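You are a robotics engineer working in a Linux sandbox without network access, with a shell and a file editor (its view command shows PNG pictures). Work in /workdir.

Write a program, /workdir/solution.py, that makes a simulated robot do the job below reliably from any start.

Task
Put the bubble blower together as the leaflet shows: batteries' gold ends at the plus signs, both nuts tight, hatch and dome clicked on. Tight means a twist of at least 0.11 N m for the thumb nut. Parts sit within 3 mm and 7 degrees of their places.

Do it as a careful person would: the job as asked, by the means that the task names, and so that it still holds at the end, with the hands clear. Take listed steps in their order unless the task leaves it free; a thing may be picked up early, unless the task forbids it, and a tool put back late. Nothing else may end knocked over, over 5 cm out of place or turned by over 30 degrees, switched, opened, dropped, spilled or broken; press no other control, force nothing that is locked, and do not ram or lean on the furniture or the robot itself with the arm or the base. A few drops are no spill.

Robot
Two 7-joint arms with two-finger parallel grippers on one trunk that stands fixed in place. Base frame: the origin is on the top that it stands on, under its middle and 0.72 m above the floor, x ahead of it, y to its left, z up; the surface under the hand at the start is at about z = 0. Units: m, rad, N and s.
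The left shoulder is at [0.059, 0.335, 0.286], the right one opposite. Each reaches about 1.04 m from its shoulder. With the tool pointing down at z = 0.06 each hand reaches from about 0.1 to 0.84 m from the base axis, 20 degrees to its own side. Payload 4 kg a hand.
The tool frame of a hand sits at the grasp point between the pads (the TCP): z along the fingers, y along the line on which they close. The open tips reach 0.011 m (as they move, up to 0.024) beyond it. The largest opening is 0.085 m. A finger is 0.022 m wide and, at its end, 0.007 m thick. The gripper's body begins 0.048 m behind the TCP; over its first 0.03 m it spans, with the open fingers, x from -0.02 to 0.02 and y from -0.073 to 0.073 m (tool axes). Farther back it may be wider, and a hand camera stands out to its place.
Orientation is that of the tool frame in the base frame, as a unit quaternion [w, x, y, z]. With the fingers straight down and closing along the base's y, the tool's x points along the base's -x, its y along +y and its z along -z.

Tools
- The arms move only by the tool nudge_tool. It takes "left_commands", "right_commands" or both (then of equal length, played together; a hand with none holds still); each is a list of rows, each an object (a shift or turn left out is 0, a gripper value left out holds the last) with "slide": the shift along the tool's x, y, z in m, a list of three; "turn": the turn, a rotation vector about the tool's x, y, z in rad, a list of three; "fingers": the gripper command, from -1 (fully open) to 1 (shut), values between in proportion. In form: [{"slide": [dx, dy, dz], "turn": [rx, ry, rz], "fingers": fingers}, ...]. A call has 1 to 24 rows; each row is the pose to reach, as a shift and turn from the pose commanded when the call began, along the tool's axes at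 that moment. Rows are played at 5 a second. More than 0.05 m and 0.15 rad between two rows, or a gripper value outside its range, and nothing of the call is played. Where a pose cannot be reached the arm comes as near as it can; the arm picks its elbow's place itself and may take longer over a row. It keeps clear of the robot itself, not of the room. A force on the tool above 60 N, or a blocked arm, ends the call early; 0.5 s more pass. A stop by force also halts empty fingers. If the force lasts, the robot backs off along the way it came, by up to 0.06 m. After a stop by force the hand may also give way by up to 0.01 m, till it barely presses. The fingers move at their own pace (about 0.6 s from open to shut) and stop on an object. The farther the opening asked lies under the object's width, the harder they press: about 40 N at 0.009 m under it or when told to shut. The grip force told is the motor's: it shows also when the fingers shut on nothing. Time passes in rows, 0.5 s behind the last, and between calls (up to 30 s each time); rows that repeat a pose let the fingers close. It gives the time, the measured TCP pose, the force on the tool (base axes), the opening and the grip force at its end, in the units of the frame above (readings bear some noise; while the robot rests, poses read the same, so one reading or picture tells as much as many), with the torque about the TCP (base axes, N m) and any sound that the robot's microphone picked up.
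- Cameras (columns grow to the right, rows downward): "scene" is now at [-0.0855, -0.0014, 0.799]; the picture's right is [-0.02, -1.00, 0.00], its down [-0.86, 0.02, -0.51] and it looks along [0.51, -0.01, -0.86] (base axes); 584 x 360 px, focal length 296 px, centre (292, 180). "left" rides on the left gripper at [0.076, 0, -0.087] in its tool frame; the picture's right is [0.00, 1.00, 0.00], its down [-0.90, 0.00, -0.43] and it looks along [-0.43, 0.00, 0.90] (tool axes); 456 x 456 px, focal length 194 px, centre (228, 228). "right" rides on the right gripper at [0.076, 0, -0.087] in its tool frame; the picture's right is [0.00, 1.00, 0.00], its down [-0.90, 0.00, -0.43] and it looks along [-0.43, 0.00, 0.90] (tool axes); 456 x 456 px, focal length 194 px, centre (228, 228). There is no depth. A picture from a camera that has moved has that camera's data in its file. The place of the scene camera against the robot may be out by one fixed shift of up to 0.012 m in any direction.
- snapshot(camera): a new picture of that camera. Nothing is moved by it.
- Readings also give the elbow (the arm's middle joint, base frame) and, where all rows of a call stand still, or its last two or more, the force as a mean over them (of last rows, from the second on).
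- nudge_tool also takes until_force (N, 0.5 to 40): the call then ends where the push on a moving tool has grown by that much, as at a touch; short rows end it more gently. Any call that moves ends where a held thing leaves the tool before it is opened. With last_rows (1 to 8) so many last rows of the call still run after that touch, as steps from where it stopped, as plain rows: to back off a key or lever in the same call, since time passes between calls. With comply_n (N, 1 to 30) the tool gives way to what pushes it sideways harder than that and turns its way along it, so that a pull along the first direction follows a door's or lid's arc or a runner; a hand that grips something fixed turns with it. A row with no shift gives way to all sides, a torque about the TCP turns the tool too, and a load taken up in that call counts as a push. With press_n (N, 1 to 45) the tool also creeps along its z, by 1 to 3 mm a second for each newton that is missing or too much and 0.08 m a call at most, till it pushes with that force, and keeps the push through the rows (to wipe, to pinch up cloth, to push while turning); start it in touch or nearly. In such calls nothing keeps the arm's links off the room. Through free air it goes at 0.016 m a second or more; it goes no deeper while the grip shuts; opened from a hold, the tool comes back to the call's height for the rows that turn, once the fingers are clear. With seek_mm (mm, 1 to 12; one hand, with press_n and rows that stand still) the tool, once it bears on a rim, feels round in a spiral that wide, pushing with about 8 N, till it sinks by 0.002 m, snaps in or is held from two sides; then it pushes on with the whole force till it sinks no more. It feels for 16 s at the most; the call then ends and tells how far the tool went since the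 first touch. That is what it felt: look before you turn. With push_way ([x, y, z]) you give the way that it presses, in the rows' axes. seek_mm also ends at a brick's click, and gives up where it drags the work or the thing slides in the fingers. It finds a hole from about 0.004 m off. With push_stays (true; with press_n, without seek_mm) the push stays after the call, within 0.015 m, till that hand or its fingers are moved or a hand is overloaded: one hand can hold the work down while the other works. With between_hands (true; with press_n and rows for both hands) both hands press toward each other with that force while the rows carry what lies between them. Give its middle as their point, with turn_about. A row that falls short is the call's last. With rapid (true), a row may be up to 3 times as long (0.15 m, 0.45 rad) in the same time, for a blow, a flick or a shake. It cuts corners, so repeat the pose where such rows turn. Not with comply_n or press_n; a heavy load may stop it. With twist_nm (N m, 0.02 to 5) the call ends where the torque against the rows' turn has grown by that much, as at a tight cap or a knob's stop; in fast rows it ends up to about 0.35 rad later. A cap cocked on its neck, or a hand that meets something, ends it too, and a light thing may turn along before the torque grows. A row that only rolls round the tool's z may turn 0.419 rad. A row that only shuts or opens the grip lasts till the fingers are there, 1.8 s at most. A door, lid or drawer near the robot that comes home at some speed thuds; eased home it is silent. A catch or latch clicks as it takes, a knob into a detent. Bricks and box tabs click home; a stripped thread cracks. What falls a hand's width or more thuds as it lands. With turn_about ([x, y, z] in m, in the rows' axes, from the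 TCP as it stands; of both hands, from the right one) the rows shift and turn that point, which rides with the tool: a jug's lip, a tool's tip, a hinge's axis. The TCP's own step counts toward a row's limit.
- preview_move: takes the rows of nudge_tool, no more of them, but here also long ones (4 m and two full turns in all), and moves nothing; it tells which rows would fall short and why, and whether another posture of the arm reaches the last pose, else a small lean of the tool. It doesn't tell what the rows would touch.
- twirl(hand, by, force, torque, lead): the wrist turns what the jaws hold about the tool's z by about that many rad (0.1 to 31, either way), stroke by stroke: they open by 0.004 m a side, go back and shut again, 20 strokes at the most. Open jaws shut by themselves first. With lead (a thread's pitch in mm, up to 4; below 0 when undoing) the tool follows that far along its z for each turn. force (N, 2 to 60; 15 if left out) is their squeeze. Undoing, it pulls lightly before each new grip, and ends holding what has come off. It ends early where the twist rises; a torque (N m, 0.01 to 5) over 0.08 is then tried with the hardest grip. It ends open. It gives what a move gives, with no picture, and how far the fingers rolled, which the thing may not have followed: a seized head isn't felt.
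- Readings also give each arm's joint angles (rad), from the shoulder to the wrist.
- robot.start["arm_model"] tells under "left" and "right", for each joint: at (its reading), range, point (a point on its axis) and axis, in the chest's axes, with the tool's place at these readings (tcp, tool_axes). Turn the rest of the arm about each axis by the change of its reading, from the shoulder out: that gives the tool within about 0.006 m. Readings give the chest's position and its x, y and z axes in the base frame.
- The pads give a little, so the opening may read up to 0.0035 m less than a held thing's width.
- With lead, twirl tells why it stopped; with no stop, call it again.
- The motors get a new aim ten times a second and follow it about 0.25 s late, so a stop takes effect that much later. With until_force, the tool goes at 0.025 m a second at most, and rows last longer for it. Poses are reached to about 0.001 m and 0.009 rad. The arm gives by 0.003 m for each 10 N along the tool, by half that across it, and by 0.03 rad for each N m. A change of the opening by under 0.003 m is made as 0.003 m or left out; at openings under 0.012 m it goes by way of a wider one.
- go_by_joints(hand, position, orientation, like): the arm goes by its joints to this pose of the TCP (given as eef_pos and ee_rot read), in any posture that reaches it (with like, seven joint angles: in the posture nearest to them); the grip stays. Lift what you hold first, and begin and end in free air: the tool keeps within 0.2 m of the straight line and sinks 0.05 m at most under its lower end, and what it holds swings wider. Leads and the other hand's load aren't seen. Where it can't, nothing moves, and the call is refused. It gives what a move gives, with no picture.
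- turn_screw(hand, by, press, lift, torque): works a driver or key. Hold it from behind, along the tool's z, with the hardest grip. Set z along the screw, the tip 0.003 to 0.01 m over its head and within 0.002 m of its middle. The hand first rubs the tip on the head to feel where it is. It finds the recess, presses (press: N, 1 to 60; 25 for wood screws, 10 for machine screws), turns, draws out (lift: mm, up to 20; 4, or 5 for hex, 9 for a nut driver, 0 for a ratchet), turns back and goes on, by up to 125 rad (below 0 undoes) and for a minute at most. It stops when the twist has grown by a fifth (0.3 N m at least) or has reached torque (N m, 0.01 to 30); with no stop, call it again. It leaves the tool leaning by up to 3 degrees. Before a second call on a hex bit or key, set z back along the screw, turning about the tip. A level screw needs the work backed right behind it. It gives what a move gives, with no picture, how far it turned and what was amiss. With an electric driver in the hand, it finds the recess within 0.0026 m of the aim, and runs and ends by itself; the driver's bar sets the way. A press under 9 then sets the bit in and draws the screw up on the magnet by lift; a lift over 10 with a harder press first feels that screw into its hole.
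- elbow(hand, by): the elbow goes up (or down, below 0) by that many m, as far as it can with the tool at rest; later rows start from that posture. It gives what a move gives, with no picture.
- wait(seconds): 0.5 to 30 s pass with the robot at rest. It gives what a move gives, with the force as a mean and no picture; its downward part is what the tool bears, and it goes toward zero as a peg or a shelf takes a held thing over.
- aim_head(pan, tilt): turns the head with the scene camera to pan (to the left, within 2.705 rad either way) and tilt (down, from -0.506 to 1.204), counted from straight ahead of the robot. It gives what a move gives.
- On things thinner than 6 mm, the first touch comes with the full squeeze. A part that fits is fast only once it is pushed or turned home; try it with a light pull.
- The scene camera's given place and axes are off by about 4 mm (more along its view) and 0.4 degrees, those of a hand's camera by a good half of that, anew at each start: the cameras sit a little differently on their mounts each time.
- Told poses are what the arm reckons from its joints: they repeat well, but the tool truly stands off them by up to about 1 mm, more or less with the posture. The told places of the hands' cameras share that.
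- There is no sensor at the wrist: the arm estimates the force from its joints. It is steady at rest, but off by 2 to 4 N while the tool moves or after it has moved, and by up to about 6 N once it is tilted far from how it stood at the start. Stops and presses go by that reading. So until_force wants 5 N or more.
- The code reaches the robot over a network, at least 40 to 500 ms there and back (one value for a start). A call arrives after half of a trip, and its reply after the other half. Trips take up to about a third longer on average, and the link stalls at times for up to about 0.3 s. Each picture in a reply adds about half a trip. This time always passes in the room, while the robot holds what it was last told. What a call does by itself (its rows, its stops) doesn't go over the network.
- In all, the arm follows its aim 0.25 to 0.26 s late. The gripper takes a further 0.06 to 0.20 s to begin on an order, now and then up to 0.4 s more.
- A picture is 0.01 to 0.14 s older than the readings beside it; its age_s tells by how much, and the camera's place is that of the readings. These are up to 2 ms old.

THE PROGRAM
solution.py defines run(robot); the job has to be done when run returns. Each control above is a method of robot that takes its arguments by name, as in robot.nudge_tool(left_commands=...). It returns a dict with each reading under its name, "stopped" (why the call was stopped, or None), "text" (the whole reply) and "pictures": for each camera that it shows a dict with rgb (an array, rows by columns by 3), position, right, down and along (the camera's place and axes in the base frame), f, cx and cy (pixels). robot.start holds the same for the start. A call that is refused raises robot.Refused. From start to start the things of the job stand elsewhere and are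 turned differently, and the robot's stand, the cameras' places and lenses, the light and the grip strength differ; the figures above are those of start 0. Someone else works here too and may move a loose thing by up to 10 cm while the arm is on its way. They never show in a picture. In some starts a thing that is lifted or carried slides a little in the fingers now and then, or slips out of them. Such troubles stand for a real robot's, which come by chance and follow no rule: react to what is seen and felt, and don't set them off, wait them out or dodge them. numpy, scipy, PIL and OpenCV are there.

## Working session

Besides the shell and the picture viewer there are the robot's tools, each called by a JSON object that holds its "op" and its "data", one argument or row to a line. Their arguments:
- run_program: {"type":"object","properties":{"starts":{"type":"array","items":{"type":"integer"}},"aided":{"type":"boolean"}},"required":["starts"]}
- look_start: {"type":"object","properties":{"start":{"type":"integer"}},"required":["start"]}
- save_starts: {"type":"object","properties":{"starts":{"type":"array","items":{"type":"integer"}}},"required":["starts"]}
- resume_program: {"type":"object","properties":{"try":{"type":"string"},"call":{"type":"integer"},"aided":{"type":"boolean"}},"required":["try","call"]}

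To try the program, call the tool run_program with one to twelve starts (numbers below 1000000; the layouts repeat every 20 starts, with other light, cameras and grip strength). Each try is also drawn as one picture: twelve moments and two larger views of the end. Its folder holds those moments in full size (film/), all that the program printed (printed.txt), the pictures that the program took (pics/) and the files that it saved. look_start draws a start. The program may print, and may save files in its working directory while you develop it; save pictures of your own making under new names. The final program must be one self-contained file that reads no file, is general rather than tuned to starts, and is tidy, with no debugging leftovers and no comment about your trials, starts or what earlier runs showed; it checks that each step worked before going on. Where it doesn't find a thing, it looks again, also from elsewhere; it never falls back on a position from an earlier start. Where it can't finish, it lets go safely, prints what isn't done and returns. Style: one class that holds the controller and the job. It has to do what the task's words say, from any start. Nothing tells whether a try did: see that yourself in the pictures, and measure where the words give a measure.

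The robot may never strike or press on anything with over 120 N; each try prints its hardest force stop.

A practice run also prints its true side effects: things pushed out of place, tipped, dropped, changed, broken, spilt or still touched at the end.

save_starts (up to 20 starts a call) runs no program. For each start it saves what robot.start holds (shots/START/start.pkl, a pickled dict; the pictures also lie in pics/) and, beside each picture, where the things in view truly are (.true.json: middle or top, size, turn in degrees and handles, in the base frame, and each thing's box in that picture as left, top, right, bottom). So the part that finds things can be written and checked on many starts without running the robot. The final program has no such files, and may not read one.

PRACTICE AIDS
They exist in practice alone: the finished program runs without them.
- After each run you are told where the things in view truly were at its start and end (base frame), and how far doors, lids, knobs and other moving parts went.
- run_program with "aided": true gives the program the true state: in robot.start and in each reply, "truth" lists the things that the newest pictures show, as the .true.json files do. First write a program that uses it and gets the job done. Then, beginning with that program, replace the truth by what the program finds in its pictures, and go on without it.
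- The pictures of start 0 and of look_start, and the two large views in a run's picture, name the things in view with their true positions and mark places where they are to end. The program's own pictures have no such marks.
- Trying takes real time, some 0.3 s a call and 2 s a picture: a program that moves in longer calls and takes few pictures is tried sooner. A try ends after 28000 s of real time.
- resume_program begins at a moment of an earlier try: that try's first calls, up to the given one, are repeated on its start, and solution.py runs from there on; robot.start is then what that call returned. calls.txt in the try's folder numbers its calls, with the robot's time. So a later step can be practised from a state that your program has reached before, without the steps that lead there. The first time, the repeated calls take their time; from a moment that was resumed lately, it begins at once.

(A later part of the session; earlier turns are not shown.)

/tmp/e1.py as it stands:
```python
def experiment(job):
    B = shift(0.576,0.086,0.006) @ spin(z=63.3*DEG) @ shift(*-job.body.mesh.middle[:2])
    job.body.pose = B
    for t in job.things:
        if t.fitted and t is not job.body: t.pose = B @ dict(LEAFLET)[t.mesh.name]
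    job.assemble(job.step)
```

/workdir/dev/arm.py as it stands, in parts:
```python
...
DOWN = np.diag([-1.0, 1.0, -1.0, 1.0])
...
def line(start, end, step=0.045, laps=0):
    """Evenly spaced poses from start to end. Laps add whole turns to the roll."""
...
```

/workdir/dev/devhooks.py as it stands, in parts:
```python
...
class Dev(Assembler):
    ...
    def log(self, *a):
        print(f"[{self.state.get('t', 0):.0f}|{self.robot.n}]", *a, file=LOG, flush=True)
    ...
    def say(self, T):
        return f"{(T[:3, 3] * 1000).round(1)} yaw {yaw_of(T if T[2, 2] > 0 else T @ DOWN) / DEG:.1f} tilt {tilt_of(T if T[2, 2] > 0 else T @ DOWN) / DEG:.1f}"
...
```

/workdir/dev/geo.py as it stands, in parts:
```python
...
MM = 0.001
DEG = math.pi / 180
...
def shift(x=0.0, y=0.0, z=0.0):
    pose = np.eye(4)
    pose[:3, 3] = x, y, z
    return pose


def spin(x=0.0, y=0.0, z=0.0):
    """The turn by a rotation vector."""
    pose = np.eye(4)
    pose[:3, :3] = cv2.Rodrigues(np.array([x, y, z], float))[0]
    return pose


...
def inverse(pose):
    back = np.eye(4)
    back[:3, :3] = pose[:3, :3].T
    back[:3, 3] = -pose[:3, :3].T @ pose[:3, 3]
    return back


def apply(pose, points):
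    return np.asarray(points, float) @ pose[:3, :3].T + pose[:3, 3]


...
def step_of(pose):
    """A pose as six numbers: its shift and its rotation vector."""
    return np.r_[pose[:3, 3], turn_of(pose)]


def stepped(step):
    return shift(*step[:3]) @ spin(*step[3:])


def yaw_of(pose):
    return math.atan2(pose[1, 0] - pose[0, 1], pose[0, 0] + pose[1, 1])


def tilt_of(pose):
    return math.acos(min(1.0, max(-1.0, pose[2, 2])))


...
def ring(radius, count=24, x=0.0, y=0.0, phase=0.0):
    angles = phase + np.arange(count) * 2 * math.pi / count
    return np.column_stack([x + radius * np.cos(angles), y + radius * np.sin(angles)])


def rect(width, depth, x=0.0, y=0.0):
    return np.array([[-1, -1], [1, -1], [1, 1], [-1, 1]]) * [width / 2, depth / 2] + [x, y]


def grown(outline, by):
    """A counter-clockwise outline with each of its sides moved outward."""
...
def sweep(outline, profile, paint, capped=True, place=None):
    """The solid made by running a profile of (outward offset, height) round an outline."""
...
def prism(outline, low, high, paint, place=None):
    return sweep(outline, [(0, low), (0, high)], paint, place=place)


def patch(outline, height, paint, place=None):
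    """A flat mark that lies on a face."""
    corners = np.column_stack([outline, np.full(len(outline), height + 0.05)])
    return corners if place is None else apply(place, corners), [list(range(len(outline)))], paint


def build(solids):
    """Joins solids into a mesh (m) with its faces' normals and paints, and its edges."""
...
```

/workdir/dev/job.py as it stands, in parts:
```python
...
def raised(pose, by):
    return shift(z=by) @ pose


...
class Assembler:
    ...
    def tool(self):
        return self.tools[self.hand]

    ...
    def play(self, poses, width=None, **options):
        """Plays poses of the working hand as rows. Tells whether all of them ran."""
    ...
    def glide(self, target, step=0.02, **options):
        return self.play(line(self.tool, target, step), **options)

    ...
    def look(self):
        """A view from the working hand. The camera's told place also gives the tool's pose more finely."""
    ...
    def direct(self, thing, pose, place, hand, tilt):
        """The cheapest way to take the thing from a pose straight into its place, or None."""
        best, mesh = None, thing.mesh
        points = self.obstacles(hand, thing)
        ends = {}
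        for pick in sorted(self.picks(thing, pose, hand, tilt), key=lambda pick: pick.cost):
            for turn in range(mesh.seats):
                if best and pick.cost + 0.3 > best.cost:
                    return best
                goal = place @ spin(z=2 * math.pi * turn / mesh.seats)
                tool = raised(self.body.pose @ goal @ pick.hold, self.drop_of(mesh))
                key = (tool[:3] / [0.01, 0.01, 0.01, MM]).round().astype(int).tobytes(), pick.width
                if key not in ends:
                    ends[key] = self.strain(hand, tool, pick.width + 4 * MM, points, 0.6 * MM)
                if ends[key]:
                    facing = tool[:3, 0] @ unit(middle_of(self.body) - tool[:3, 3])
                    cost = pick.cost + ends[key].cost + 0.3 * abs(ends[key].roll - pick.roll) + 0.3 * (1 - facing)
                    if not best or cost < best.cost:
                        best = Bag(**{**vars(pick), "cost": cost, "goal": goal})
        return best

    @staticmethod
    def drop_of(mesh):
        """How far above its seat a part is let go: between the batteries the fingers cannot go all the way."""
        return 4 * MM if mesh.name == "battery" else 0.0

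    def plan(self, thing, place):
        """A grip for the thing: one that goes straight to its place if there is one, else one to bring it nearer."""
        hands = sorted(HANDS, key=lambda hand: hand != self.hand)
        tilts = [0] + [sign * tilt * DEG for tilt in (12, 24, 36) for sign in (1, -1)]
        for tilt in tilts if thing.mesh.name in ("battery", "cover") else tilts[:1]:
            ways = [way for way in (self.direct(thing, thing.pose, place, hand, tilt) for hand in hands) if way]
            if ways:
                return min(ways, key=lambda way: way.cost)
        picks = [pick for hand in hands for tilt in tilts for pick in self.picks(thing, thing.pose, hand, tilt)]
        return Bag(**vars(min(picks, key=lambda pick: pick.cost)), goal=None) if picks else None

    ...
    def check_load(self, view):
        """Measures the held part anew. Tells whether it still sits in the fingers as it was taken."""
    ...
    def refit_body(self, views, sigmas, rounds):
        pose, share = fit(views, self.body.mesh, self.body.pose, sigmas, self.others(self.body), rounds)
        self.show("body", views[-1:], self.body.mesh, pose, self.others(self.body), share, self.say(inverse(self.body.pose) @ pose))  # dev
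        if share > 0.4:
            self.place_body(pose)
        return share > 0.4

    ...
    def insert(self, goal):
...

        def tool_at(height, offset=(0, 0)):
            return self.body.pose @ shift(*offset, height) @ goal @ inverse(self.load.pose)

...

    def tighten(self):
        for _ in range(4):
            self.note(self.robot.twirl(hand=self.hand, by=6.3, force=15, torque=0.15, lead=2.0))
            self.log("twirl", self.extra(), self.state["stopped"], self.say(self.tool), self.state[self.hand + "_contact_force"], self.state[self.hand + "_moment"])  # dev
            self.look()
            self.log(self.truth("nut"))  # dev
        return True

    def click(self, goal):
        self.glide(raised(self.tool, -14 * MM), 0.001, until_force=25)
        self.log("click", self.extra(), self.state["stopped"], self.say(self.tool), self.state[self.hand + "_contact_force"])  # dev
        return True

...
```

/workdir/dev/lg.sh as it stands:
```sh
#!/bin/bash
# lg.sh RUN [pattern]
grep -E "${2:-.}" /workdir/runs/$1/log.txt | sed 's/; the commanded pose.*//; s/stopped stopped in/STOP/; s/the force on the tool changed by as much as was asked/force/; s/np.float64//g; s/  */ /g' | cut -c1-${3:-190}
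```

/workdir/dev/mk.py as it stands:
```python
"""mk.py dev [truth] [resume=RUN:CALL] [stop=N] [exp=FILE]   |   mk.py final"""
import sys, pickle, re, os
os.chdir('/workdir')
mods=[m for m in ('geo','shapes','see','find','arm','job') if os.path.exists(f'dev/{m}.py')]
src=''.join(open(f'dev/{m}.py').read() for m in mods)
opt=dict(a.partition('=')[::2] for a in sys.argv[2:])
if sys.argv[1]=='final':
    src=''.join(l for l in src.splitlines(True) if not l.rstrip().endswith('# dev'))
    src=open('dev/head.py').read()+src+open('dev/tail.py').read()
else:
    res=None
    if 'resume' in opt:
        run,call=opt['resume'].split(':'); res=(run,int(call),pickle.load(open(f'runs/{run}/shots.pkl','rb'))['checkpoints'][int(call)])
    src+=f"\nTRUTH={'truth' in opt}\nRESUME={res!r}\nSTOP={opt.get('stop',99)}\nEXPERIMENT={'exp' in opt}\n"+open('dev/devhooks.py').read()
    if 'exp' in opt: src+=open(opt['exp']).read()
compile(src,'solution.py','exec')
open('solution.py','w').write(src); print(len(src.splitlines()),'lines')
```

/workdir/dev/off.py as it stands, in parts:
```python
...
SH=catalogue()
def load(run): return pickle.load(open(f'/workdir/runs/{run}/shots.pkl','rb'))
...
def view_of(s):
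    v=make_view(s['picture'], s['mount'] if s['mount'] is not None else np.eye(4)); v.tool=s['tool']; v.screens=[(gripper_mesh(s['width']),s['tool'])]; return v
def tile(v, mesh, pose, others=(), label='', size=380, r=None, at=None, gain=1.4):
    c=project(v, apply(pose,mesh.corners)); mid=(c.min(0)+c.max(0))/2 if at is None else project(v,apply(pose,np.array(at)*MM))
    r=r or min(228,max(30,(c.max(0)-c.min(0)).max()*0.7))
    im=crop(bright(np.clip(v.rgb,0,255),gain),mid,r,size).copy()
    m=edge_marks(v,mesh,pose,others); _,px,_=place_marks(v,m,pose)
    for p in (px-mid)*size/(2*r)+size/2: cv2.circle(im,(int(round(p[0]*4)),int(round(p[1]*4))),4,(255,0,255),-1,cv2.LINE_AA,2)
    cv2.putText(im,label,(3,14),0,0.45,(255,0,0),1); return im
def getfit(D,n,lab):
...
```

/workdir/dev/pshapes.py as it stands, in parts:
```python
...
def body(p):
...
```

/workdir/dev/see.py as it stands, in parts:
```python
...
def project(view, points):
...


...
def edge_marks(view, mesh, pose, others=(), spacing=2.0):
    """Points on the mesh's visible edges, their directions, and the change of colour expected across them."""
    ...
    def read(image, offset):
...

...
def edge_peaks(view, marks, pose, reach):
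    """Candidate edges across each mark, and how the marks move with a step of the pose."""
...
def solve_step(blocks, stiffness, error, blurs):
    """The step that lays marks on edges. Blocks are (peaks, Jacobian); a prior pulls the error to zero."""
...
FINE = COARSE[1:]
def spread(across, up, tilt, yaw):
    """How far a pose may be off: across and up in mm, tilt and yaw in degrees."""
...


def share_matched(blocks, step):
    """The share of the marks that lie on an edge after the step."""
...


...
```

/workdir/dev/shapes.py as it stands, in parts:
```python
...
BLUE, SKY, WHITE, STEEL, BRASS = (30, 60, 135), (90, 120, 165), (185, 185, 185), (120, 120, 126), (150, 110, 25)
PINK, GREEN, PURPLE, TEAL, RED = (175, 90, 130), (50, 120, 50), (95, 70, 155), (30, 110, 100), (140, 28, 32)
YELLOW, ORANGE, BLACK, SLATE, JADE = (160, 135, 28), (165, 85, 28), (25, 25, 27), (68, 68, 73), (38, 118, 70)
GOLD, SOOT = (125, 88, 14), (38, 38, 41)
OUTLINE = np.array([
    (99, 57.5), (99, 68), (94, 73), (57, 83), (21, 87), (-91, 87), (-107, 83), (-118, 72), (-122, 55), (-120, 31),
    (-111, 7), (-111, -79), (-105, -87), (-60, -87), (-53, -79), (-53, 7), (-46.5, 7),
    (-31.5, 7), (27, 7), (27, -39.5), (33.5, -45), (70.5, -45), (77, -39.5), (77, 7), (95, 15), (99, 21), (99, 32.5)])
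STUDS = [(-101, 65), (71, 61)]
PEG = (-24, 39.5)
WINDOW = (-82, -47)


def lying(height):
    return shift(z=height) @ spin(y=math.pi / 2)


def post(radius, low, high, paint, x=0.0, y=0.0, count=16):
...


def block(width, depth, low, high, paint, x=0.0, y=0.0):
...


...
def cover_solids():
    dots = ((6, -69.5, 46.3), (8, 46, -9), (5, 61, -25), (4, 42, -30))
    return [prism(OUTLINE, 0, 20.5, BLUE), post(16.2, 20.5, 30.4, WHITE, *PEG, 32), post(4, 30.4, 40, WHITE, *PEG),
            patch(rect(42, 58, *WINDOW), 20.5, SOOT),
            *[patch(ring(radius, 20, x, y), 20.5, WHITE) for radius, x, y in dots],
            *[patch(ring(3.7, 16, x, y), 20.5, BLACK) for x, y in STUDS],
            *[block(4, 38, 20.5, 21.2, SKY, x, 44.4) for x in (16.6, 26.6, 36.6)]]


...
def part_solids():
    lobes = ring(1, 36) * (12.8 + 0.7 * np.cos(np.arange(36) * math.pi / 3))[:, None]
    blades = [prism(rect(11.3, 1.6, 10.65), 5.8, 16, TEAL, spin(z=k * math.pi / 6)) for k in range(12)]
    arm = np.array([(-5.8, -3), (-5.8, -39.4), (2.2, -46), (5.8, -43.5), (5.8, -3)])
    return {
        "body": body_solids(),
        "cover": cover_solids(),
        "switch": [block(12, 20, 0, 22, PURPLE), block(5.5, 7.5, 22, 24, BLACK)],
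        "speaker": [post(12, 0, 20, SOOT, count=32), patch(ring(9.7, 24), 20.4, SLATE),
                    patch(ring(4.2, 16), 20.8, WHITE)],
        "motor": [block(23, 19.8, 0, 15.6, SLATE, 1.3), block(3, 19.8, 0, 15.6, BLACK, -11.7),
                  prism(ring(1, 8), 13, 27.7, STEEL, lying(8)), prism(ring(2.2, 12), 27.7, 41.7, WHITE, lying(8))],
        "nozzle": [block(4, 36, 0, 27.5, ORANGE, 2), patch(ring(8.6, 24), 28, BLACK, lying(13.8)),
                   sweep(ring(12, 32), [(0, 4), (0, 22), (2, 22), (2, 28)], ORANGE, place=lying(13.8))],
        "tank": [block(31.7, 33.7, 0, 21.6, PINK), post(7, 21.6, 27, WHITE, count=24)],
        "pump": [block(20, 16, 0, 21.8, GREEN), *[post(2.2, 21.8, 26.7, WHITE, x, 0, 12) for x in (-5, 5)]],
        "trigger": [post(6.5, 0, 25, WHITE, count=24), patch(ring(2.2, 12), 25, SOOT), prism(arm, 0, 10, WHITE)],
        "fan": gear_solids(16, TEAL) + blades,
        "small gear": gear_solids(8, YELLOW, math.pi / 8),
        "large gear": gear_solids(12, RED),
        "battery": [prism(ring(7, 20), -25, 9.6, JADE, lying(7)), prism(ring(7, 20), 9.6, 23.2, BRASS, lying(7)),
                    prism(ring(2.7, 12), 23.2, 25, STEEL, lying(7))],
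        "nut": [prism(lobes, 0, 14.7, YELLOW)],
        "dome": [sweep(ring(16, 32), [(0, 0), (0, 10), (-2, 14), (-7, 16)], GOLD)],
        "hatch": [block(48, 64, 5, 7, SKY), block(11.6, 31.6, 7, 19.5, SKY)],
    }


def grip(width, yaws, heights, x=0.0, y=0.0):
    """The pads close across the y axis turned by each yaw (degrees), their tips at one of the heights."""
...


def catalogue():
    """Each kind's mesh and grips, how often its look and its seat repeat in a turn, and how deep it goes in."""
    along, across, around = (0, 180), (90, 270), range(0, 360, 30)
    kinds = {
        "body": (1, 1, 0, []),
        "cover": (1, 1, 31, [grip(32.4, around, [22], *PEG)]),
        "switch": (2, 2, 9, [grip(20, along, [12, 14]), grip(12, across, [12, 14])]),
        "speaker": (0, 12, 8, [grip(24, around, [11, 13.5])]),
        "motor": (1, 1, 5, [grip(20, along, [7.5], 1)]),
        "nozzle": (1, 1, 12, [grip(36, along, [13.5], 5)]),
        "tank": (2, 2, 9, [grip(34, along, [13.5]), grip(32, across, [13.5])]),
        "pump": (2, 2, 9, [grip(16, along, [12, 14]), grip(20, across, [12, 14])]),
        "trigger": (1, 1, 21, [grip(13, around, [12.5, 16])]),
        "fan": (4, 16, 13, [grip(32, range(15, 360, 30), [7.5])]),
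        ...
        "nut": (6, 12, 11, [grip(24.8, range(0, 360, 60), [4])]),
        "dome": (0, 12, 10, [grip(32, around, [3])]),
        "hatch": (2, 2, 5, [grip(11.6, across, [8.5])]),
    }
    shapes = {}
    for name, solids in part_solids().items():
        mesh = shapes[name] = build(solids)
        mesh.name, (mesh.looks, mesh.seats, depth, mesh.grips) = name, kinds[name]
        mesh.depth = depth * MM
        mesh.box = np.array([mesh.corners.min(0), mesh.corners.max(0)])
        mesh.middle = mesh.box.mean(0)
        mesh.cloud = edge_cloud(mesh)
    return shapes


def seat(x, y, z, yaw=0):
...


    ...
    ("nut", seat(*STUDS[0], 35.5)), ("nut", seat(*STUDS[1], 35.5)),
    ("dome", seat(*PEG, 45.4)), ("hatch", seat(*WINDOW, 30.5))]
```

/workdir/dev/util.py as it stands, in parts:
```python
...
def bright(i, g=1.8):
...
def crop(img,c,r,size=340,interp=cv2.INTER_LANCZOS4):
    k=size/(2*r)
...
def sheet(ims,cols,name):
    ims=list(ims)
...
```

View /workdir/pics/c.png

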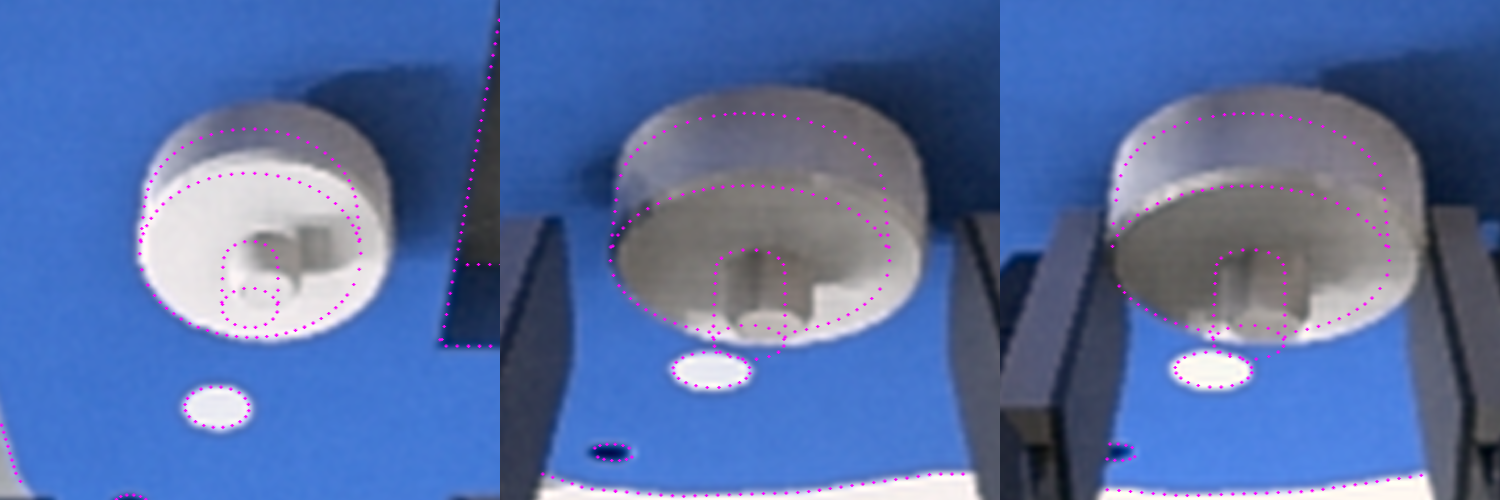

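```bash
cd /workdir; cat dev/shapefit.py | head -60
```

```text
import sys, pickle, re; sys.path.insert(0,'/workdir/dev')
for f in ('geo','see','pshapes'): exec(open(f'/workdir/dev/{f}.py').read())
from util import bright, crop, sheet
def told(p):
    T=np.eye(4); A=np.column_stack([p['right'],p['down'],p['along']]); u,_,vt=np.linalg.svd(A); T[:3,:3]=u@vt; T[:3,3]=p['position']; return T
FING=build([prism(rect(30,60,0,e*68),-70,14,BLACK) for e in (-1,1)]+[prism(rect(40,150),-120,-45,BLACK)])
NOM=np.eye(4); NOM[:3,:3]=np.array([[0,1,0],[-0.902,0,-0.4317],[-0.4317,0,0.902]]).T; NOM[:3,3]=[0.076,0,-0.087]
def load(run,pat,mount=np.zeros(6)):
    out=[]
    for n,c,r in pickle.load(open(f'/workdir/runs/{run}/shots.pkl','rb')):
        if re.fullmatch(pat,n):
            p=r['pictures'][c]; v=make_view(p,stepped(mount)); v.told=told(p); v.name=n; v.screens=[(FING,v.told@inverse(NOM))]; v.jit=np.zeros(6); out.append(v)
    return out
def overlay(v,mesh,T,k=3,g=1.8,others=(),r=None,size=None):
    m=edge_marks(v,mesh,T,others,1.0); _,px,_=place_marks(v,m,T)
    if not len(px): px=np.array([[228,228.]])
    c=(px.min(0)+px.max(0))/2; r=r or (px.max(0)-px.min(0)).max()/2+6; size=size or int(2*r*k)
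    im=crop(bright(v.rgb,g),c,r,size,cv2.INTER_CUBIC)
    for q in (px-c)*size/(2*r)+size/2:
        cv2.circle(im,(int(round(q[0])),int(round(q[1]))),0,(255,255,0) if mesh.paints[0][2]>mesh.paints[0][0] else (0,255,255),-1)
    return im
def shapefit(fn,p,groups,sched,free=None,psig=2.0,msig=1.0,jit=1.0,p0=None,verbose=True):
    """groups: Bag(views,T,T0,sig(6),mount(6))"""
    p=dict(p); p0=dict(p0 or p); keys=[k for k in p if free is None or k in free]
    for reach,blurs,shape in sched:
        mesh=build(fn(p)); D=[]
        for k in keys:
            q=dict(p); q[k]+=0.01; D.append((np.vstack([s[0] for s in fn(q)])*MM-mesh.corners)/0.01)
        D=np.array(D).reshape(len(keys),len(mesh.corners),3)
        n=len(keys)+sum(12+6*len(g.views) for g in groups); sig=[psig if shape else 1e-3]*len(keys); err=[(p[k]-p0[k])*shape for k in keys]; blocks=[]; o=len(keys)
        for g in groups:
            sig+=list(g.sig)+[2e-3*msig]*3+[0.004*msig]*3; err+=list(step_of(inverse(g.T0)@g.T))+list(g.mount-getattr(g,'mount0',0)); o0=o; o+=12
            for v in g.views:
                v.camera=v.told@stepped(g.mount)@stepped(v.jit)
                m=edge_marks(v,mesh,g.T); sig+=[5e-5*jit]*3+[1e-4*jit]*3; err+=list(v.jit)
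                if len(m.share)>5:
                    pk=edge_peaks(v,m,g.T,reach); J=np.zeros((len(m.share),n))
                    d=D[:,m.edges[:,0]]*(1-m.share)[:,None]+D[:,m.edges[:,1]]*m.share[:,None]
                    J[:,:len(keys)]=(d*pk.pull).sum(2).T; J[:,o0:o0+6]=pk.by_pose; J[:,o0+6:o0+12]=pk.by_camera; J[:,o:o+6]=pk.by_camera
                    blocks.append((pk,J))
                o+=6
        st=solve_step(blocks,np.diag(1/np.array(sig)**2),np.array(err),blurs)
        for i,k in enumerate(keys): p[k]+=st[i]
        o=len(keys)
        for g in groups:
            g.T=g.T@stepped(st[o:o+6]); g.mount=g.mount+st[o+6:o+12]; o+=12
            for v in g.views:
                v.jit=v.jit+st[o:o+6]; o+=6; v.camera=v.told@stepped(g.mount)@stepped(v.jit)
        tr=[soft_match(pk,J@st,0.5) for pk,J in blocks]
        q=sum(t.sum() for _,t in tr)/sum(pk.worth.sum() for pk,_ in blocks)
    if verbose: print('quality',round(q,3))
    return p
def group(run,pat,x,y,z,yaw,mount=np.zeros(6),sig=None):
    T=shift(x,y,z)@spin(z=yaw*DEG)
    return Bag(views=load(run,pat),T=T,T0=T.copy(),sig=sig or [1e-3,1e-3,1e-5,1e-5,1e-5,0.02],mount=np.array(mount))
def show(p): print(', '.join(f'{k}={v:.1f}' for k,v in p.items()))
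def showg(G):
    for g in G: print('pose',np.round(g.T[:3,3]*1000,2),round(yaw_of(g.T)/DEG,2),'mount',np.round(g.mount[:3]*1000,2),np.round(g.mount[3:]/DEG,2),'jit',np.round(np.std([v.jit[:3] for v in g.views],0)*1000,2))
```

```bash
cd /workdir; cat > dev/refit.py <<'EOF'
exec(open('/workdir/dev/off.py').read())
import glob
def groups_of(name, runs, most=12, labels=('look','near')):
    G=[]
    for run in runs:
        D=load(run)
        for f in D['fits']:
            if f['name']==name and f['label']==labels[-1] and f['extra'][0]>0.6 and tilt_of(f['pose'])<3*DEG and f['pose'][2,3]<0.009:
                n=f['views'][-1]; T=f['pose']; z=0.006 if T[2,3]>0.003 else 0.0
                T=shift(*T[:2,3],z)@spin(z=yaw_of(T))
                G.append(Bag(views=[view_of(D['shots'][k]) for k in (n-1,n)],T=T,T0=T.copy(),sig=[2e-3,2e-3,4e-4,2e-3,2e-3,0.03],run=run))
    return G[:most]
def shapefit(fn,p,groups,free=None,psig=1.5,sched=((4,(2,1.5,1)),(3,(1.2,.9,.7)),(2,(.7,.6)),(2,(.6,.5)))):
    p=dict(p); p0=dict(p); keys=[k for k in p if free is None or k in free]
    for reach,blurs in sched:
        mesh=build(fn(Bag(**p))); D=[]
        for k in keys:
            q=dict(p); q[k]+=0.01; D.append((np.vstack([s[0] for s in fn(Bag(**q))])*MM-mesh.corners)/0.01)
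        D=np.array(D).reshape(len(keys),len(mesh.corners),3)
        n=len(keys)+6*len(groups); sig=[psig]*len(keys); err=[p[k]-p0[k] for k in keys]; blocks=[]; o=len(keys)
        for g in groups:
            sig+=list(g.sig); err+=list(step_of(inverse(g.T0)@g.T))
            for v in g.views:
                m=edge_marks(v,mesh,g.T,getattr(g,'others',()))
                if len(m.share)>5:
                    pk=edge_peaks(v,m,g.T,reach); J=np.zeros((len(m.share),n))
                    d=D[:,m.edges[:,0]]*(1-m.share)[:,None]+D[:,m.edges[:,1]]*m.share[:,None]
                    J[:,:len(keys)]=(d*pk.pull).sum(2).T; J[:,o:o+6]=pk.by_pose; blocks.append((pk,J))
            o+=6
        st=solve_step(blocks,np.diag(1/np.array(sig)**2),np.array(err),blurs)
        for i,k in enumerate(keys): p[k]+=st[i]
        for i,g in enumerate(groups): g.T=g.T@stepped(st[len(keys)+6*i:][:6])
    print(len(groups),'groups q',round(share_matched(blocks,st),2),', '.join(f'{k}={v:.1f}' for k,v in p.items()),'| dz',np.round([(g.T[2,3]-g.T0[2,3])*1000 for g in groups],1))
    return build(fn(Bag(**p)))
RUNS=[os.path.basename(os.path.dirname(f)) for f in sorted(glob.glob('/workdir/runs/0*/shots.pkl')) if int(os.path.basename(os.path.dirname(f))[:3])>=9]
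EOF
cat > /tmp/a.py <<'EOF'
exec(open('/workdir/dev/refit.py').read())
M={
'switch':(lambda p:[block(p.w,p.d,0,p.h,PURPLE),block(p.kw,p.kd,p.h,p.kh,BLACK,0,p.ky)],dict(w=12,d=20,h=22,kw=5.5,kd=7.5,kh=24,ky=0)),
'speaker':(lambda p:[post(p.r,0,p.h,SOOT,count=32),patch(ring(p.r1,24),p.h1,SLATE),patch(ring(p.r2,16),p.h2,WHITE)],dict(r=12,h=20,r1=9.7,h1=20.4,r2=4.2,h2=20.8)),
'motor':(lambda p:[block(p.x1-p.x0,p.w,0,p.h,SLATE,(p.x1+p.x0)/2),block(p.x0-p.xb,p.w,0,p.h,BLACK,(p.x0+p.xb)/2),prism(ring(1,8),p.x1,p.s0,STEEL,lying(p.sz)),prism(ring(p.sr,12),p.s0,p.s1,WHITE,lying(p.sz))],dict(x1=12.8,x0=-10.2,xb=-13.2,w=19.8,h=15.6,s0=27.7,s1=41.7,sz=8,sr=2.2)),
'nozzle':(lambda p:[block(p.t,p.w,0,p.h,ORANGE,p.t/2),patch(ring(p.ri,24),p.L,BLACK,lying(p.z)),sweep(ring(p.r,32),[(0,p.t),(0,p.l),(p.f,p.l),(p.f,p.L)],ORANGE,place=lying(p.z))],dict(t=4,w=36,h=27.5,ri=8.6,L=28,z=13.8,r=12,l=22,f=2)),
'tank':(lambda p:[block(p.w,p.d,0,p.h,PINK),post(p.r,p.h,p.H,WHITE,count=24)],dict(w=31.7,d=33.7,h=21.6,r=7,H=27)),
'pump':(lambda p:[block(p.w,p.d,0,p.h,GREEN),*[post(p.r,p.h,p.H,WHITE,x,0,12) for x in (-p.x,p.x)]],dict(w=20,d=16,h=21.8,r=2.2,H=26.7,x=5)),
'battery':(lambda p:[prism(ring(p.r,20),-25,p.a,JADE,lying(p.z)),prism(ring(p.r,20),p.a,p.b,BRASS,lying(p.z)),prism(ring(p.n,12),p.b,p.c,STEEL,lying(p.z))],dict(r=7,z=7,a=9.6,b=23.2,c=25,n=2.7)),
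}
def cov(p):
    return [prism(grown(OUTLINE,p.g),0,p.h,BLUE),post(p.r,p.h,p.H,WHITE,p.x,p.y,32),post(p.pr,p.H,p.pH,WHITE,p.x,p.y),patch(rect(p.ww,p.wd,p.wx,p.wy),p.h,SOOT),
      *[patch(ring(r,20,x,y),p.h,WHITE) for r,x,y in ((p.r0,p.x0,p.y0),(p.r1,p.x1,p.y1),(p.r2,p.x2,p.y2),(p.r3,p.x3,p.y3),(p.r4,p.x4,p.y4))],
      *[patch(ring(p.hr,16,x,y),p.h,BLACK) for x,y in ((p.ax,p.ay),(p.bx,p.by))],*[block(p.vw,p.vd,p.h,p.h+0.7,SKY,p.vx+k*p.vs,p.vy) for k in (-1,0,1)]]
for name,(fn,p) in M.items():
    print(name,end=' '); shapefit(fn,p,groups_of(name,RUNS))
G=groups_of('cover',RUNS,3)
m=shapefit(cov,dict(g=0,h=20.5,r=18,H=30.4,x=-23,y=37.5,pr=4.5,pH=38,ww=42,wd=58,wx=-82,wy=-47,r0=6,x0=-69.5,y0=46.3,r1=8,x1=46,y1=-9,r2=5,x2=61,y2=-25,r3=4,x3=42,y3=-30,r4=4,x4=-90,y4=50,hr=3.7,ax=-101,ay=65,bx=71,by=61,vw=4,vd=38,vx=26.6,vs=10,vy=44.4),G)
sheet([tile(v,m,G[0].T,size=500,gain=1) for v in G[0].views]+[tile(G[0].views[1],m,G[0].T,size=500,r=45,at=(-24,39.5,28),gain=1)],3,'c')
EOF
python /tmp/a.py
```

```text
switch 7 groups q 0.81 w=11.9, d=19.5, h=21.2, kw=5.7, kd=7.5, kh=24.1, ky=-0.1 | dz [-0.1 -0.  -0.4 -0.4  0.1 -0.   0.1]
speaker 3 groups q 0.83 r=11.9, h=20.1, r1=9.6, h1=20.3, r2=4.1, h2=20.6 | dz [-0.1 -0.1  0.3]
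motor 3 groups q 0.77 x1=12.2, x0=-9.8, xb=-12.8, w=19.2, h=15.0, s0=28.0, s1=41.4, sz=7.7, sr=2.2 | dz [-0.1  0.2 -0.2]
nozzle 5 groups q 0.82 t=3.9, w=35.4, h=26.5, ri=8.7, L=28.0, z=13.1, r=12.0, l=21.8, f=2.1 | dz [-0.3 -0.2  0.1 -0.2 -0. ]
tank 3 groups q 0.81 w=31.6, d=33.4, h=20.4, r=6.9, H=26.0 | dz [-0.1  0.1  0.5]
pump 3 groups q 0.82 w=19.2, d=15.7, h=21.5, r=2.0, H=26.6, x=5.1 | dz [ 0.1 -0.1  0.1]
battery 5 groups q 0.82 r=6.8, z=6.4, a=9.6, b=23.2, c=24.6, n=2.4 | dz [-0.1 -0.1 -0.1  0.2  0.1]
3 groups q 0.81 g=-0.4, h=20.6, r=18.1, H=32.0, x=-21.3, y=37.1, pr=4.5, pH=39.9, ww=41.8, wd=56.6, wx=-82.0, wy=-45.7, r0=6.2, x0=-69.8, y0=46.2, r1=8.1, x1=45.5, y1=-9.2, r2=5.1, x2=60.5, y2=-25.3, r3=4.1, x3=41.4, y3=-30.3, r4=4.1, x4=-89.9, y4=50.0, hr=3.9, ax=-101.0, ay=65.6, bx=70.6, by=61.2, vw=3.6, vd=38.0, vx=26.2, vs=10.1, vy=44.2 | dz [-0.6 -0.5 -0.4]
```

View /workdir/pics/c.png

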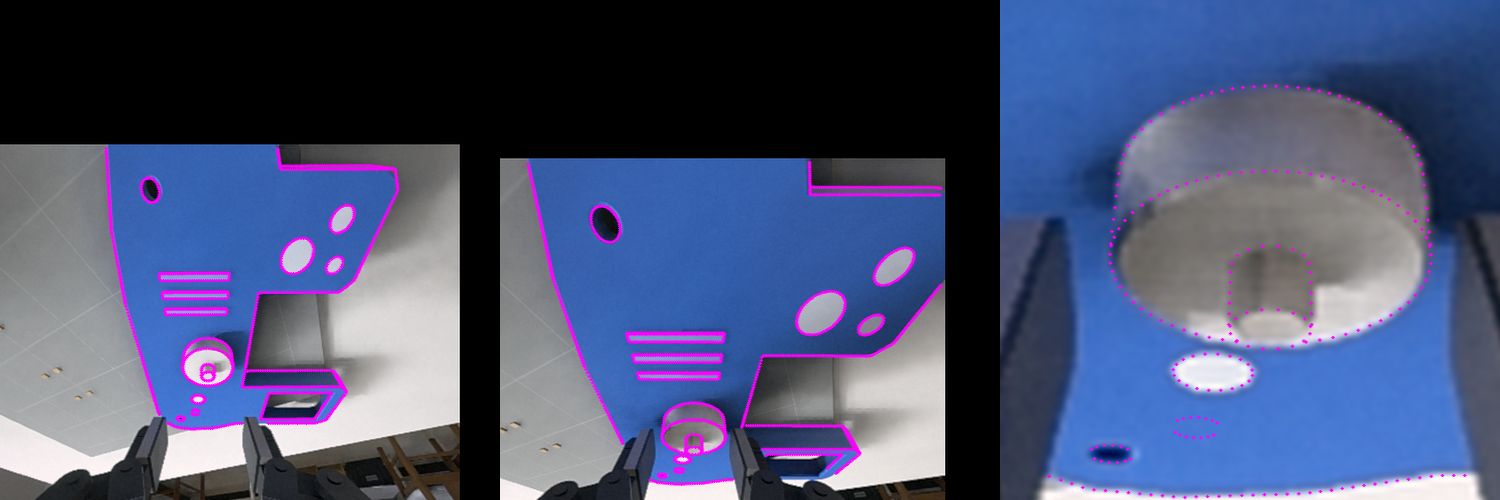

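```bash
cd /workdir; python - <<'EOF'
p='/workdir/dev/shapes.py'; s=open(p).read()
def rep(a,b):
    global s
    assert a in s, a
    s=s.replace(a,b)
rep('PEG = (-24, 39.5)','PEG = (-21.2, 37)')
rep('''    dots = ((6, -69.5, 46.3), (8, 46, -9), (5, 61, -25), (4, 42, -30))
    return [prism(OUTLINE, 0, 20.5, BLUE), post(16.2, 20.5, 30.4, WHITE, *PEG, 32), post(4, 30.4, 40, WHITE, *PEG),''',
'''    dots = ((6.1, -69.7, 46.1), (8.1, 45.7, -9.2), (5.1, 60.7, -25.3), (4.1, 41.6, -30.3))
    return [prism(grown(OUTLINE, -0.3), 0, 20.5, BLUE), post(18, 20.5, 31.6, WHITE, *PEG, 32),
            sweep(ring(4.5, 16, *PEG), [(0, 31.6), (0, 38.5), (-1, 39.6)], WHITE),''')
rep('patch(ring(3.7, 16, x, y), 20.5, BLACK)','patch(ring(3.9, 16, x, y), 20.5, BLACK)')
rep('block(4, 38, 20.5, 21.2, SKY, x, 44.4) for x in (16.6, 26.6, 36.6)','block(3.7, 38, 20.5, 21.2, SKY, x, 44.2) for x in (16.3, 26.3, 36.3)')
rep('block(12, 20, 0, 22, PURPLE), block(5.5, 7.5, 22, 24, BLACK)','block(11.9, 19.6, 0, 21.4, PURPLE), block(5.7, 7.5, 21.4, 24.1, BLACK)')
rep('block(23, 19.8, 0, 15.6, SLATE, 1.3), block(3, 19.8, 0, 15.6, BLACK, -11.7)','block(22.2, 19.4, 0, 15.2, SLATE, 1.2), block(3, 19.4, 0, 15.2, BLACK, -11.4)')
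rep('prism(ring(1, 8), 13, 27.7, STEEL, lying(8)), prism(ring(2.2, 12), 27.7, 41.7, WHITE, lying(8))','prism(ring(1, 8), 12.3, 28, STEEL, lying(7.8)), prism(ring(2.2, 12), 28, 41.5, WHITE, lying(7.8))')
rep('block(4, 36, 0, 27.5, ORANGE, 2), patch(ring(8.6, 24), 28, BLACK, lying(13.8))','block(4, 35.6, 0, 27, ORANGE, 2), patch(ring(8.6, 24), 28, BLACK, lying(13.5))')
rep('ORANGE, place=lying(13.8))','ORANGE, place=lying(13.5))')
rep('block(31.7, 33.7, 0, 21.6, PINK), post(7, 21.6, 27, WHITE, count=24)','block(31.6, 33.5, 0, 20.8, PINK), post(7, 20.8, 26.3, WHITE, count=24)')
rep('block(20, 16, 0, 21.8, GREEN), *[post(2.2, 21.8, 26.7, WHITE, x, 0, 12)','block(19.4, 15.7, 0, 21.5, GREEN), *[post(2.1, 21.5, 26.6, WHITE, x, 0, 12)')
rep('grip(32.4, around, [22], *PEG)','grip(36, around, [23], *PEG)')
rep('("dome", seat(*PEG, 45.4))','("dome", seat(*PEG, 46.6))')
rep('''        mesh.depth = depth * MM
''','''        mesh.depth = depth * MM
        mesh.path = np.array(BATTERY_PATH if name == "battery" else [(0, 0, depth + 1.5), (0, 0, 0)]) * MM
''')
rep('''WINDOW = (-82, -47)
''','''WINDOW = (-82, -47)
# A battery goes in flat end first and is let go just above its bed, as the fingers do not fit in beside it.
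BATTERY_PATH = [(0.9, 0, 11.5), (0.9, 0, 7), (-1.3, 0, 7), (-1.3, 0, 7), (-1, 0, 4)]
''')
open(p,'w').write(s)
p='/workdir/dev/job.py'; s=open(p).read()
rep('tool = raised(self.body.pose @ goal @ pick.hold, self.drop_of(mesh))','tool = raised(self.body.pose @ goal @ pick.hold, mesh.path[-1, 2])')
s=s[:s.index('    @staticmethod\n    def drop_of')]+s[s.index('    def plan(self'):]
old=s[s.index('        def tool_at(height'):s.index('    def tighten')]
new='''        def tool_at(point, offset=(0, 0)):
            return self.body.pose @ shift(*offset) @ goal @ shift(*point) @ inverse(self.load.pose)

        hover = mesh.path[0] + [0, 0, 2.5 * MM]
        over = raised(tool_at(hover), self.tool[2, 3] - tool_at(hover)[2, 3])
        self.play(line(self.tool, over, 0.03) + [over] + line(over, tool_at(hover), 0.012))
        for offset in np.array([(0, 0), (0, 0), (0.6, 0), (-0.6, 0), (0, 0.6), (0, -0.6)]) * MM:
            views.append(self.look())
            if not self.check_load(views[-1]):
                return False
            self.refit_body(views, spread(1, 0.5, 0.15, 0.5), FINE)
            poses = [tool_at(point, offset) for point in mesh.path]
            self.play(poses[:1] * 2 + sum((line(a, b, 0.005) for a, b in zip(poses, poses[1:])), []), until_force=7)
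            force = self.state[self.hand + "_contact_force"]  # dev
            view = self.look()
            gap = self.tool[2, 3] - poses[-1][2, 3]
            self.log("insert", offset, self.say(inverse(self.body.pose @ goal) @ thing.pose), force, "tool", ((inverse(poses[-1]) @ self.tool)[:3, 3] * 1000).round(2))  # dev
            self.check_load(view)  # dev
            if mesh.name == "nut":
                return self.tighten()
            if mesh.name in ("dome", "hatch"):
                return self.click(goal)
            if gap < 3 * MM:
                return True
            self.glide(tool_at(hover), 0.005)
            views = []
        return False

'''
s=s.replace(old,new)
open(p,'w').write(s)
EOF
python dev/mk.py dev truth resume=011_start20:242 exp=/tmp/e1.py
```

```text
1288 lines
```

{"op": "resume_program", "data": {
  "try": "011_start20",
  "call": 242,
  "aided": true
}}

```text
start 20: the program ran to its end; ended at 509 s after 116 calls; force stops 0; side effects: none; picture: runs/015_start20/film.png
truly, at the start (base frame, m): bubble blower body middle [0.576, 0.087, 0.029], turned 63.0 degrees; toy motor middle [0.478, -0.115, 0.014], turned 110.0 degrees; soap pump middle [0.201, 0.012, 0.02], turned -149.0 degrees; toy speaker middle [0.231, 0.184, 0.011], turned 149.0 degrees; soap tank middle [0.348, 0.182, 0.014], turned -130.0 degrees; toy trigger middle [0.135, 0.047, 0.019], turned -38.0 degrees; large gear middle [0.403, 0.073, 0.015], turned 32.0 degrees; small gear middle [0.175, 0.204, 0.009], turned 33.0 degrees; bubble blower cover middle [0.866, 0.098, 0.026], turned 153.0 degrees; fan wheel middle [0.26, 0.014, 0.015], turned 17.0 degrees; bubble nozzle middle [0.09, -0.099, 0.02], turned -24.0 degrees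; battery middle [0.84, -0.086, 0.013], turned 180.0 degrees; toy switch middle [0.081, 0.09, 0.019], turned 156.0 degrees; battery middle [0.755, -0.086, 0.013], turned 180.0 degrees; thumb nut middle [0.403, -0.123, 0.014], turned -29.0 degrees; thumb nut middle [0.287, -0.119, 0.014], turned -48.0 degrees
truly, at the end (base frame, m): bubble blower body middle [0.576, 0.086, 0.029], turned 63.0 degrees; bubble blower cover middle [0.571, 0.077, 0.042], turned 63.0 degrees; thumb nut middle [0.404, -0.121, 0.014], turned -29.0 degrees; thumb nut middle [0.287, -0.119, 0.014], turned -48.0 degrees; battery hatch middle [0.172, -0.063, 0.016], turned -32.0 degrees; work board middle [0.52, -0.03, 0.004], turned 180.0 degrees; bubble blower leaflet middle [0.52, -0.305, 0.133], turned 180.0 degrees
RuntimeError('the nut is not in its place') wall 234 cpu 6
```

```bash
cd /workdir; dev/lg.sh 015_start20 "" 260 | grep -v -E "near|elbow|no route" | head -80
```

```text
[362|242] CHECKPOINT 10 battery
[362|242] == battery ('right', 4.5, True, '[753.6 -86. 34.7] yaw -0.0 tilt 12.0')
[367|244] look battery #0 [754.6 -86.9 4.6] yaw 180.0 tilt 0.1 0.78
[372|249] held battery #2 [755. -87.1 4.7] yaw 179.8 tilt 0.3 0.79
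[372|249] width 0.0136 0.014 34.9 in hand [-0.2 -0.1 0.6] yaw 0.3 tilt 0.1
[383|254] load battery #3 [549.5 -8.2 62.5] yaw -26.2 tilt 0.2 0.78 0.22
[383|254] body body #3 [575.5 85.9 6.4] yaw 63.6 tilt 0.1 0.76 [-1.3 0.4 0.4] yaw 0.3 tilt 0.1
[385|256] load battery #4 [575.7 -20.6 31.5] yaw -26.8 tilt 0.3 0.75 0.25
[385|256] body body #4 [575.4 85.9 6.2] yaw 63.6 tilt 0.1 0.74 [-0. 0.1 -0.1] yaw -0.0 tilt 0.1
[387|258] insert [0. 0.] [-1.3 0.4 3.6] yaw 0.2 tilt 0.3 [-0.6, 2.7, -2.0] tool [-0.19 -0.21 0.41]
[387|258] load battery #5 [574.3 -19.1 20.8] yaw -26.4 tilt 0.4 0.75 0.15
[390|261] body body #6 [575.3 86. 6.4] yaw 63.5 tilt 0.1 0.75 [0.1 0.1 0.1] yaw -0.1 tilt 0.0
[390|261] seated battery #6 [575.2 -20. 17. ] yaw -25.7 tilt 0.4 0.79 [ 0.2 0.1 -0.2] yaw 0.8 tilt 0.4 [([-34.4, -313.3, 7.0], 117, 9), ([-94.6, -47.7, 19.0], -89, 15)]
[390|261] CHECKPOINT 11 battery
[390|261] == battery ('right', 5.2, True, '[837. -86. 35.3] yaw -0.0 tilt 24.0')
[398|264] look battery #7 [839.6 -87. 4.7] yaw -180.0 tilt 0.0 0.81
[403|269] held battery #9 [840.7 -88.1 5. ] yaw -179.7 tilt 0.2 0.78
[403|269] width 0.0136 0.014 35.1 in hand [-1.8 0. 0.1] yaw 0.1 tilt 0.2
[407|272] load battery #10 [613.9 -11. 62. ] yaw 153.3 tilt 0.2 0.76 0.57
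[407|272] body body #10 [575.7 86.1 6.1] yaw 63.5 tilt 0.2 0.77 [ 0.3 -0.3 -0.2] yaw -0.0 tilt 0.2
[410|274] load battery #11 [586.5 3.9 30.9] yaw 153.2 tilt 0.2 0.78 0.14
[410|274] body body #11 [575.8 86. 6. ] yaw 63.6 tilt 0.1 0.74 [-0.1 -0.2 -0.1] yaw 0.1 tilt 0.2
[412|276] insert [0. 0.] [-0.6 0.4 3.6] yaw -0.0 tilt 0.2 [-0.5, 2.4, 0.2] tool [ 0.55 -0.29 0.24]
[412|276] load battery #12 [587.7 2.6 20.6] yaw 153.7 tilt 0.3 0.78 0.17
[415|279] body body #13 [575.8 86. 6.1] yaw 63.5 tilt 0.1 0.76 [0. 0. 0.1] yaw -0.1 tilt 0.0
[415|279] seated battery #13 [586.7 3.1 16.6] yaw 153.3 tilt 1.0 0.77 [ 0.3 0.4 -0.6] yaw -0.2 tilt 1.1 [([-69.1, -47.0, 19.0], 91, 15), ([-94.6, -47.7, 19.0], -89, 15)]
[415|279] CHECKPOINT 12 cover
[415|279] == cover ('left', 6.3, True, '[855.7 61.7 54.6] yaw -27.0 tilt 24.0')
[429|284] look cover #14 [855.2 103.7 5.3] yaw 153.4 tilt 0.1 0.82
[434|289] held cover #16 [855.4 103.9 5.2] yaw 153.7 tilt 0.2 0.8
[434|289] width 0.036 0.036000000000000004 35.7 in hand [-2.9 0.5 -0.6] yaw -0.0 tilt 0.4
[440|292] load cover #17 [514. -38. 92.2] yaw 63.2 tilt 0.6 0.8 0.41
[440|292] body body #17 [576.8 87.4 5.7] yaw 63.6 tilt 0.1 0.61 [ 1.7 -0.3 -0.4] yaw 0.1 tilt 0.1
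[443|294] load cover #18 [576.1 88.1 56.2] yaw 63.7 tilt 0.3 0.8 0.17
[443|294] body body #18 [576.7 87.2 5.9] yaw 63.5 tilt 0.1 0.69 [-0.3 0. 0.2] yaw -0.0 tilt 0.0
[446|296] insert [0. 0.] [ 0.6 -0.5 0.9] yaw 0.1 tilt 0.3 [1.1, 1.9, 0.7] tool [ 0.25 0.36 -0.95]
[446|296] load cover #19 [577.4 87.4 21.9] yaw 63.6 tilt 0.2 0.8 0.16
[450|299] body body #20 [577.1 87.4 5.9] yaw 63.5 tilt 0.1 0.79 [ 0.4 -0.3 0. ] yaw -0.1 tilt 0.0
[450|299] seated cover #20 [577.1 87.4 21.6] yaw 63.5 tilt 0.1 0.82 [-0. 0. 0.6] yaw 0.0 tilt 0.1 [([-11.3, 0.4, 36.0], 0, 0)]
[450|299] CHECKPOINT 13 nut
[450|299] == nut ('left', 1.5, True, '[ 403. -123. 34.1] yaw 151.0 tilt 0.0')
[453|301] look nut #21 [ 403.4 -122.8 6. ] yaw -28.6 tilt 0.1 0.84
[458|306] held nut #23 [ 403.2 -122.3 5.7] yaw -28.7 tilt 0.2 0.75
[458|306] width 0.0267 0.024800000000000003 34.5 in hand [-1.1 0.3 1.1] yaw 0.3 tilt 0.5
[460|308] == nut ('left', 1.5, True, '[ 403.3 -123. 33.8] yaw 151.3 tilt 0.2')
[462|311] look nut #24 [ 403.4 -122.3 5.8] yaw -29.1 tilt 0.3 0.84
[467|316] held nut #26 [ 403. -122.3 5.4] yaw -29.0 tilt 0.3 0.76
[467|316] width 0.0267 0.024800000000000003 34.8 in hand [-1.2 0.3 1. ] yaw 0.2 tilt 0.1
[470|318] == nut ('left', 1.5, True, '[ 403.4 -122.5 33.5] yaw 150.7 tilt 0.3')
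[472|321] look nut #27 [ 403.4 -122.1 5.5] yaw -28.3 tilt 0.4 0.84
[477|326] held nut #29 [ 403.2 -121.7 5.4] yaw -28.4 tilt 0.4 0.74
[477|326] width 0.0267 0.024800000000000003 34.7 in hand [-2. 0.4 0.6] yaw 0.1 tilt 0.0
[479|328] == nut ('left', 1.5, True, '[ 403.5 -122.4 33.5] yaw 151.5 tilt 0.5')
[481|331] look nut #30 [ 403.6 -121.5 5.5] yaw -29.5 tilt 0.5 0.84
[487|336] held nut #32 [ 403.6 -120.7 5.1] yaw -29.7 tilt 0.5 0.77
[487|336] width 0.0267 0.024800000000000003 35.3 in hand [-1.5 0.4 0.4] yaw -0.1 tilt 0.2
[489|338] == nut ('left', 1.5, True, '[ 403.7 -121.7 33.2] yaw 150.4 tilt 0.5')
[491|341] look nut #33 [ 403.9 -120.8 5.2] yaw -28.8 tilt 0.6 0.84
[496|346] held nut #35 [ 403.6 -120.4 5.2] yaw -29.0 tilt 0.6 0.77
[496|346] width 0.0267 0.024800000000000003 34.6 in hand [-1. 0.4 0.3] yaw 0.3 tilt 0.3
[498|348] == nut ('left', 1.5, True, '[ 404.1 -121. 33.3] yaw 151.2 tilt 0.6')
[501|351] look nut #36 [ 404.3 -120.5 5.5] yaw -28.8 tilt 0.6 0.84
[506|356] held nut #38 [ 404.2 -120.5 5.2] yaw -29.1 tilt 0.6 0.73
[506|356] width 0.0267 0.024800000000000003 34.6 in hand [0.1 0.3 0.9] yaw 0.3 tilt 0.1
Traceback (most recent call last):
 File "solution.py", line 1270, in run
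 if EXPERIMENT: experiment(job)
 ~~~~~~~~~~^^^^^
 File "solution.py", line 1288, in experiment
 job.assemble(job.step)
 ~~~~~~~~~~~~^^^^^^^^^^
 File "solution.py", line 1192, in assemble
 self.install(name, place)
 ~~~~~~~~~~~~^^^^^^^^^^^^^
 File "solution.py", line 1252, in install
 super().install(name, place)
 ~~~~~~~~~~~~~~~^^^^^^^^^^^^^
 File "solution.py", line 1180, in install
 raise RuntimeError(f"the {name} is not in its place")
RuntimeError: the nut is not in its place
```

```bash
cd /workdir; python - <<'EOF'
exec(open('/workdir/dev/off.py').read())
D=load('015_start20')
for f in D['fits']:
    if f['label']=='held':
        n=f['views'][-1]; look=[g for g in D['fits'] if g['label']=='look' and g['views'][-1]==n-2][0]
        a,b=D['shots'][n-1]['tool'],D['shots'][n]['tool']
        c=apply(look['pose'],[f and SH[f['name']].grips[0].x,SH[f['name']].grips[0].y,0.008])
        print(f['name'],'near->held',(step_of(inverse(a)@b)*[1e3,1e3,1e3,1/DEG,1/DEG,1/DEG]).round(2),'part in near tool',(apply(inverse(a),c)*1e3).round(1), 'tilt',round(tilt_of(a@DOWN)/DEG,2))
ims=[tile(*getfit(D,21,'look'),size=380),tile(*getfit(D,22,'near'),size=380),tile(*getfit(D,23,'held'),size=380)]
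v,m,p,o=getfit(D,20,'seated'); ims.append(cv2.resize(bright(v.rgb,1.2),(380,380)))
for n in (17,18,19): ims.append(cv2.resize(bright(view_of(D['shots'][n]).rgb,1.2),(380,380)))
v,m,p,o=getfit(D,21,'look'); ims.append(crop(bright(v.rgb,1.2),project(v,apply(p,m.middle)),26,380))
sheet(ims,4,'c')
EOF
```

```text
battery near->held [-0.04  0.82 -0.89 -0.2  -0.04 -0.09] part in near tool [ 3.3  1.  21.2] tilt 11.77
battery near->held [-0.27  0.74 -0.81 -0.1  -0.03  0.01] part in near tool [ 5.3  1.9 20.8] tilt 23.54
cover near->held [-0.64 -0.13 -1.97  0.2   0.08 -0.08] part in near tool [10.8 -0.2 35.6] tilt 23.59
nut near->held [-0.15 -0.04  0.29  0.   -0.01  0.  ] part in near tool [-1.1  0.7 21.2] tilt 0.37
nut near->held [ 0.02  0.27 -0.47 -0.03  0.03 -0.51] part in near tool [-0.8  0.4 20.2] tilt 0.36
nut near->held [-0.07  0.06 -0.18 -0.01  0.01  0.  ] part in near tool [-1.6  0.8 20.4] tilt 0.45
nut near->held [ 0.07  0.07  0.12  0.01  0.01 -0.  ] part in near tool [-1.1  1.  20.2] tilt 0.34
nut near->held [-0.49  0.23 -0.05  0.21  0.26 -0.05] part in near tool [-1.   0.7 20.4] tilt 0.54
nut near->held [ 0.06 -0.13 -0.09 -0.    0.01 -0.01] part in near tool [ 0.2  0.1 20.6] tilt 0.54
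```

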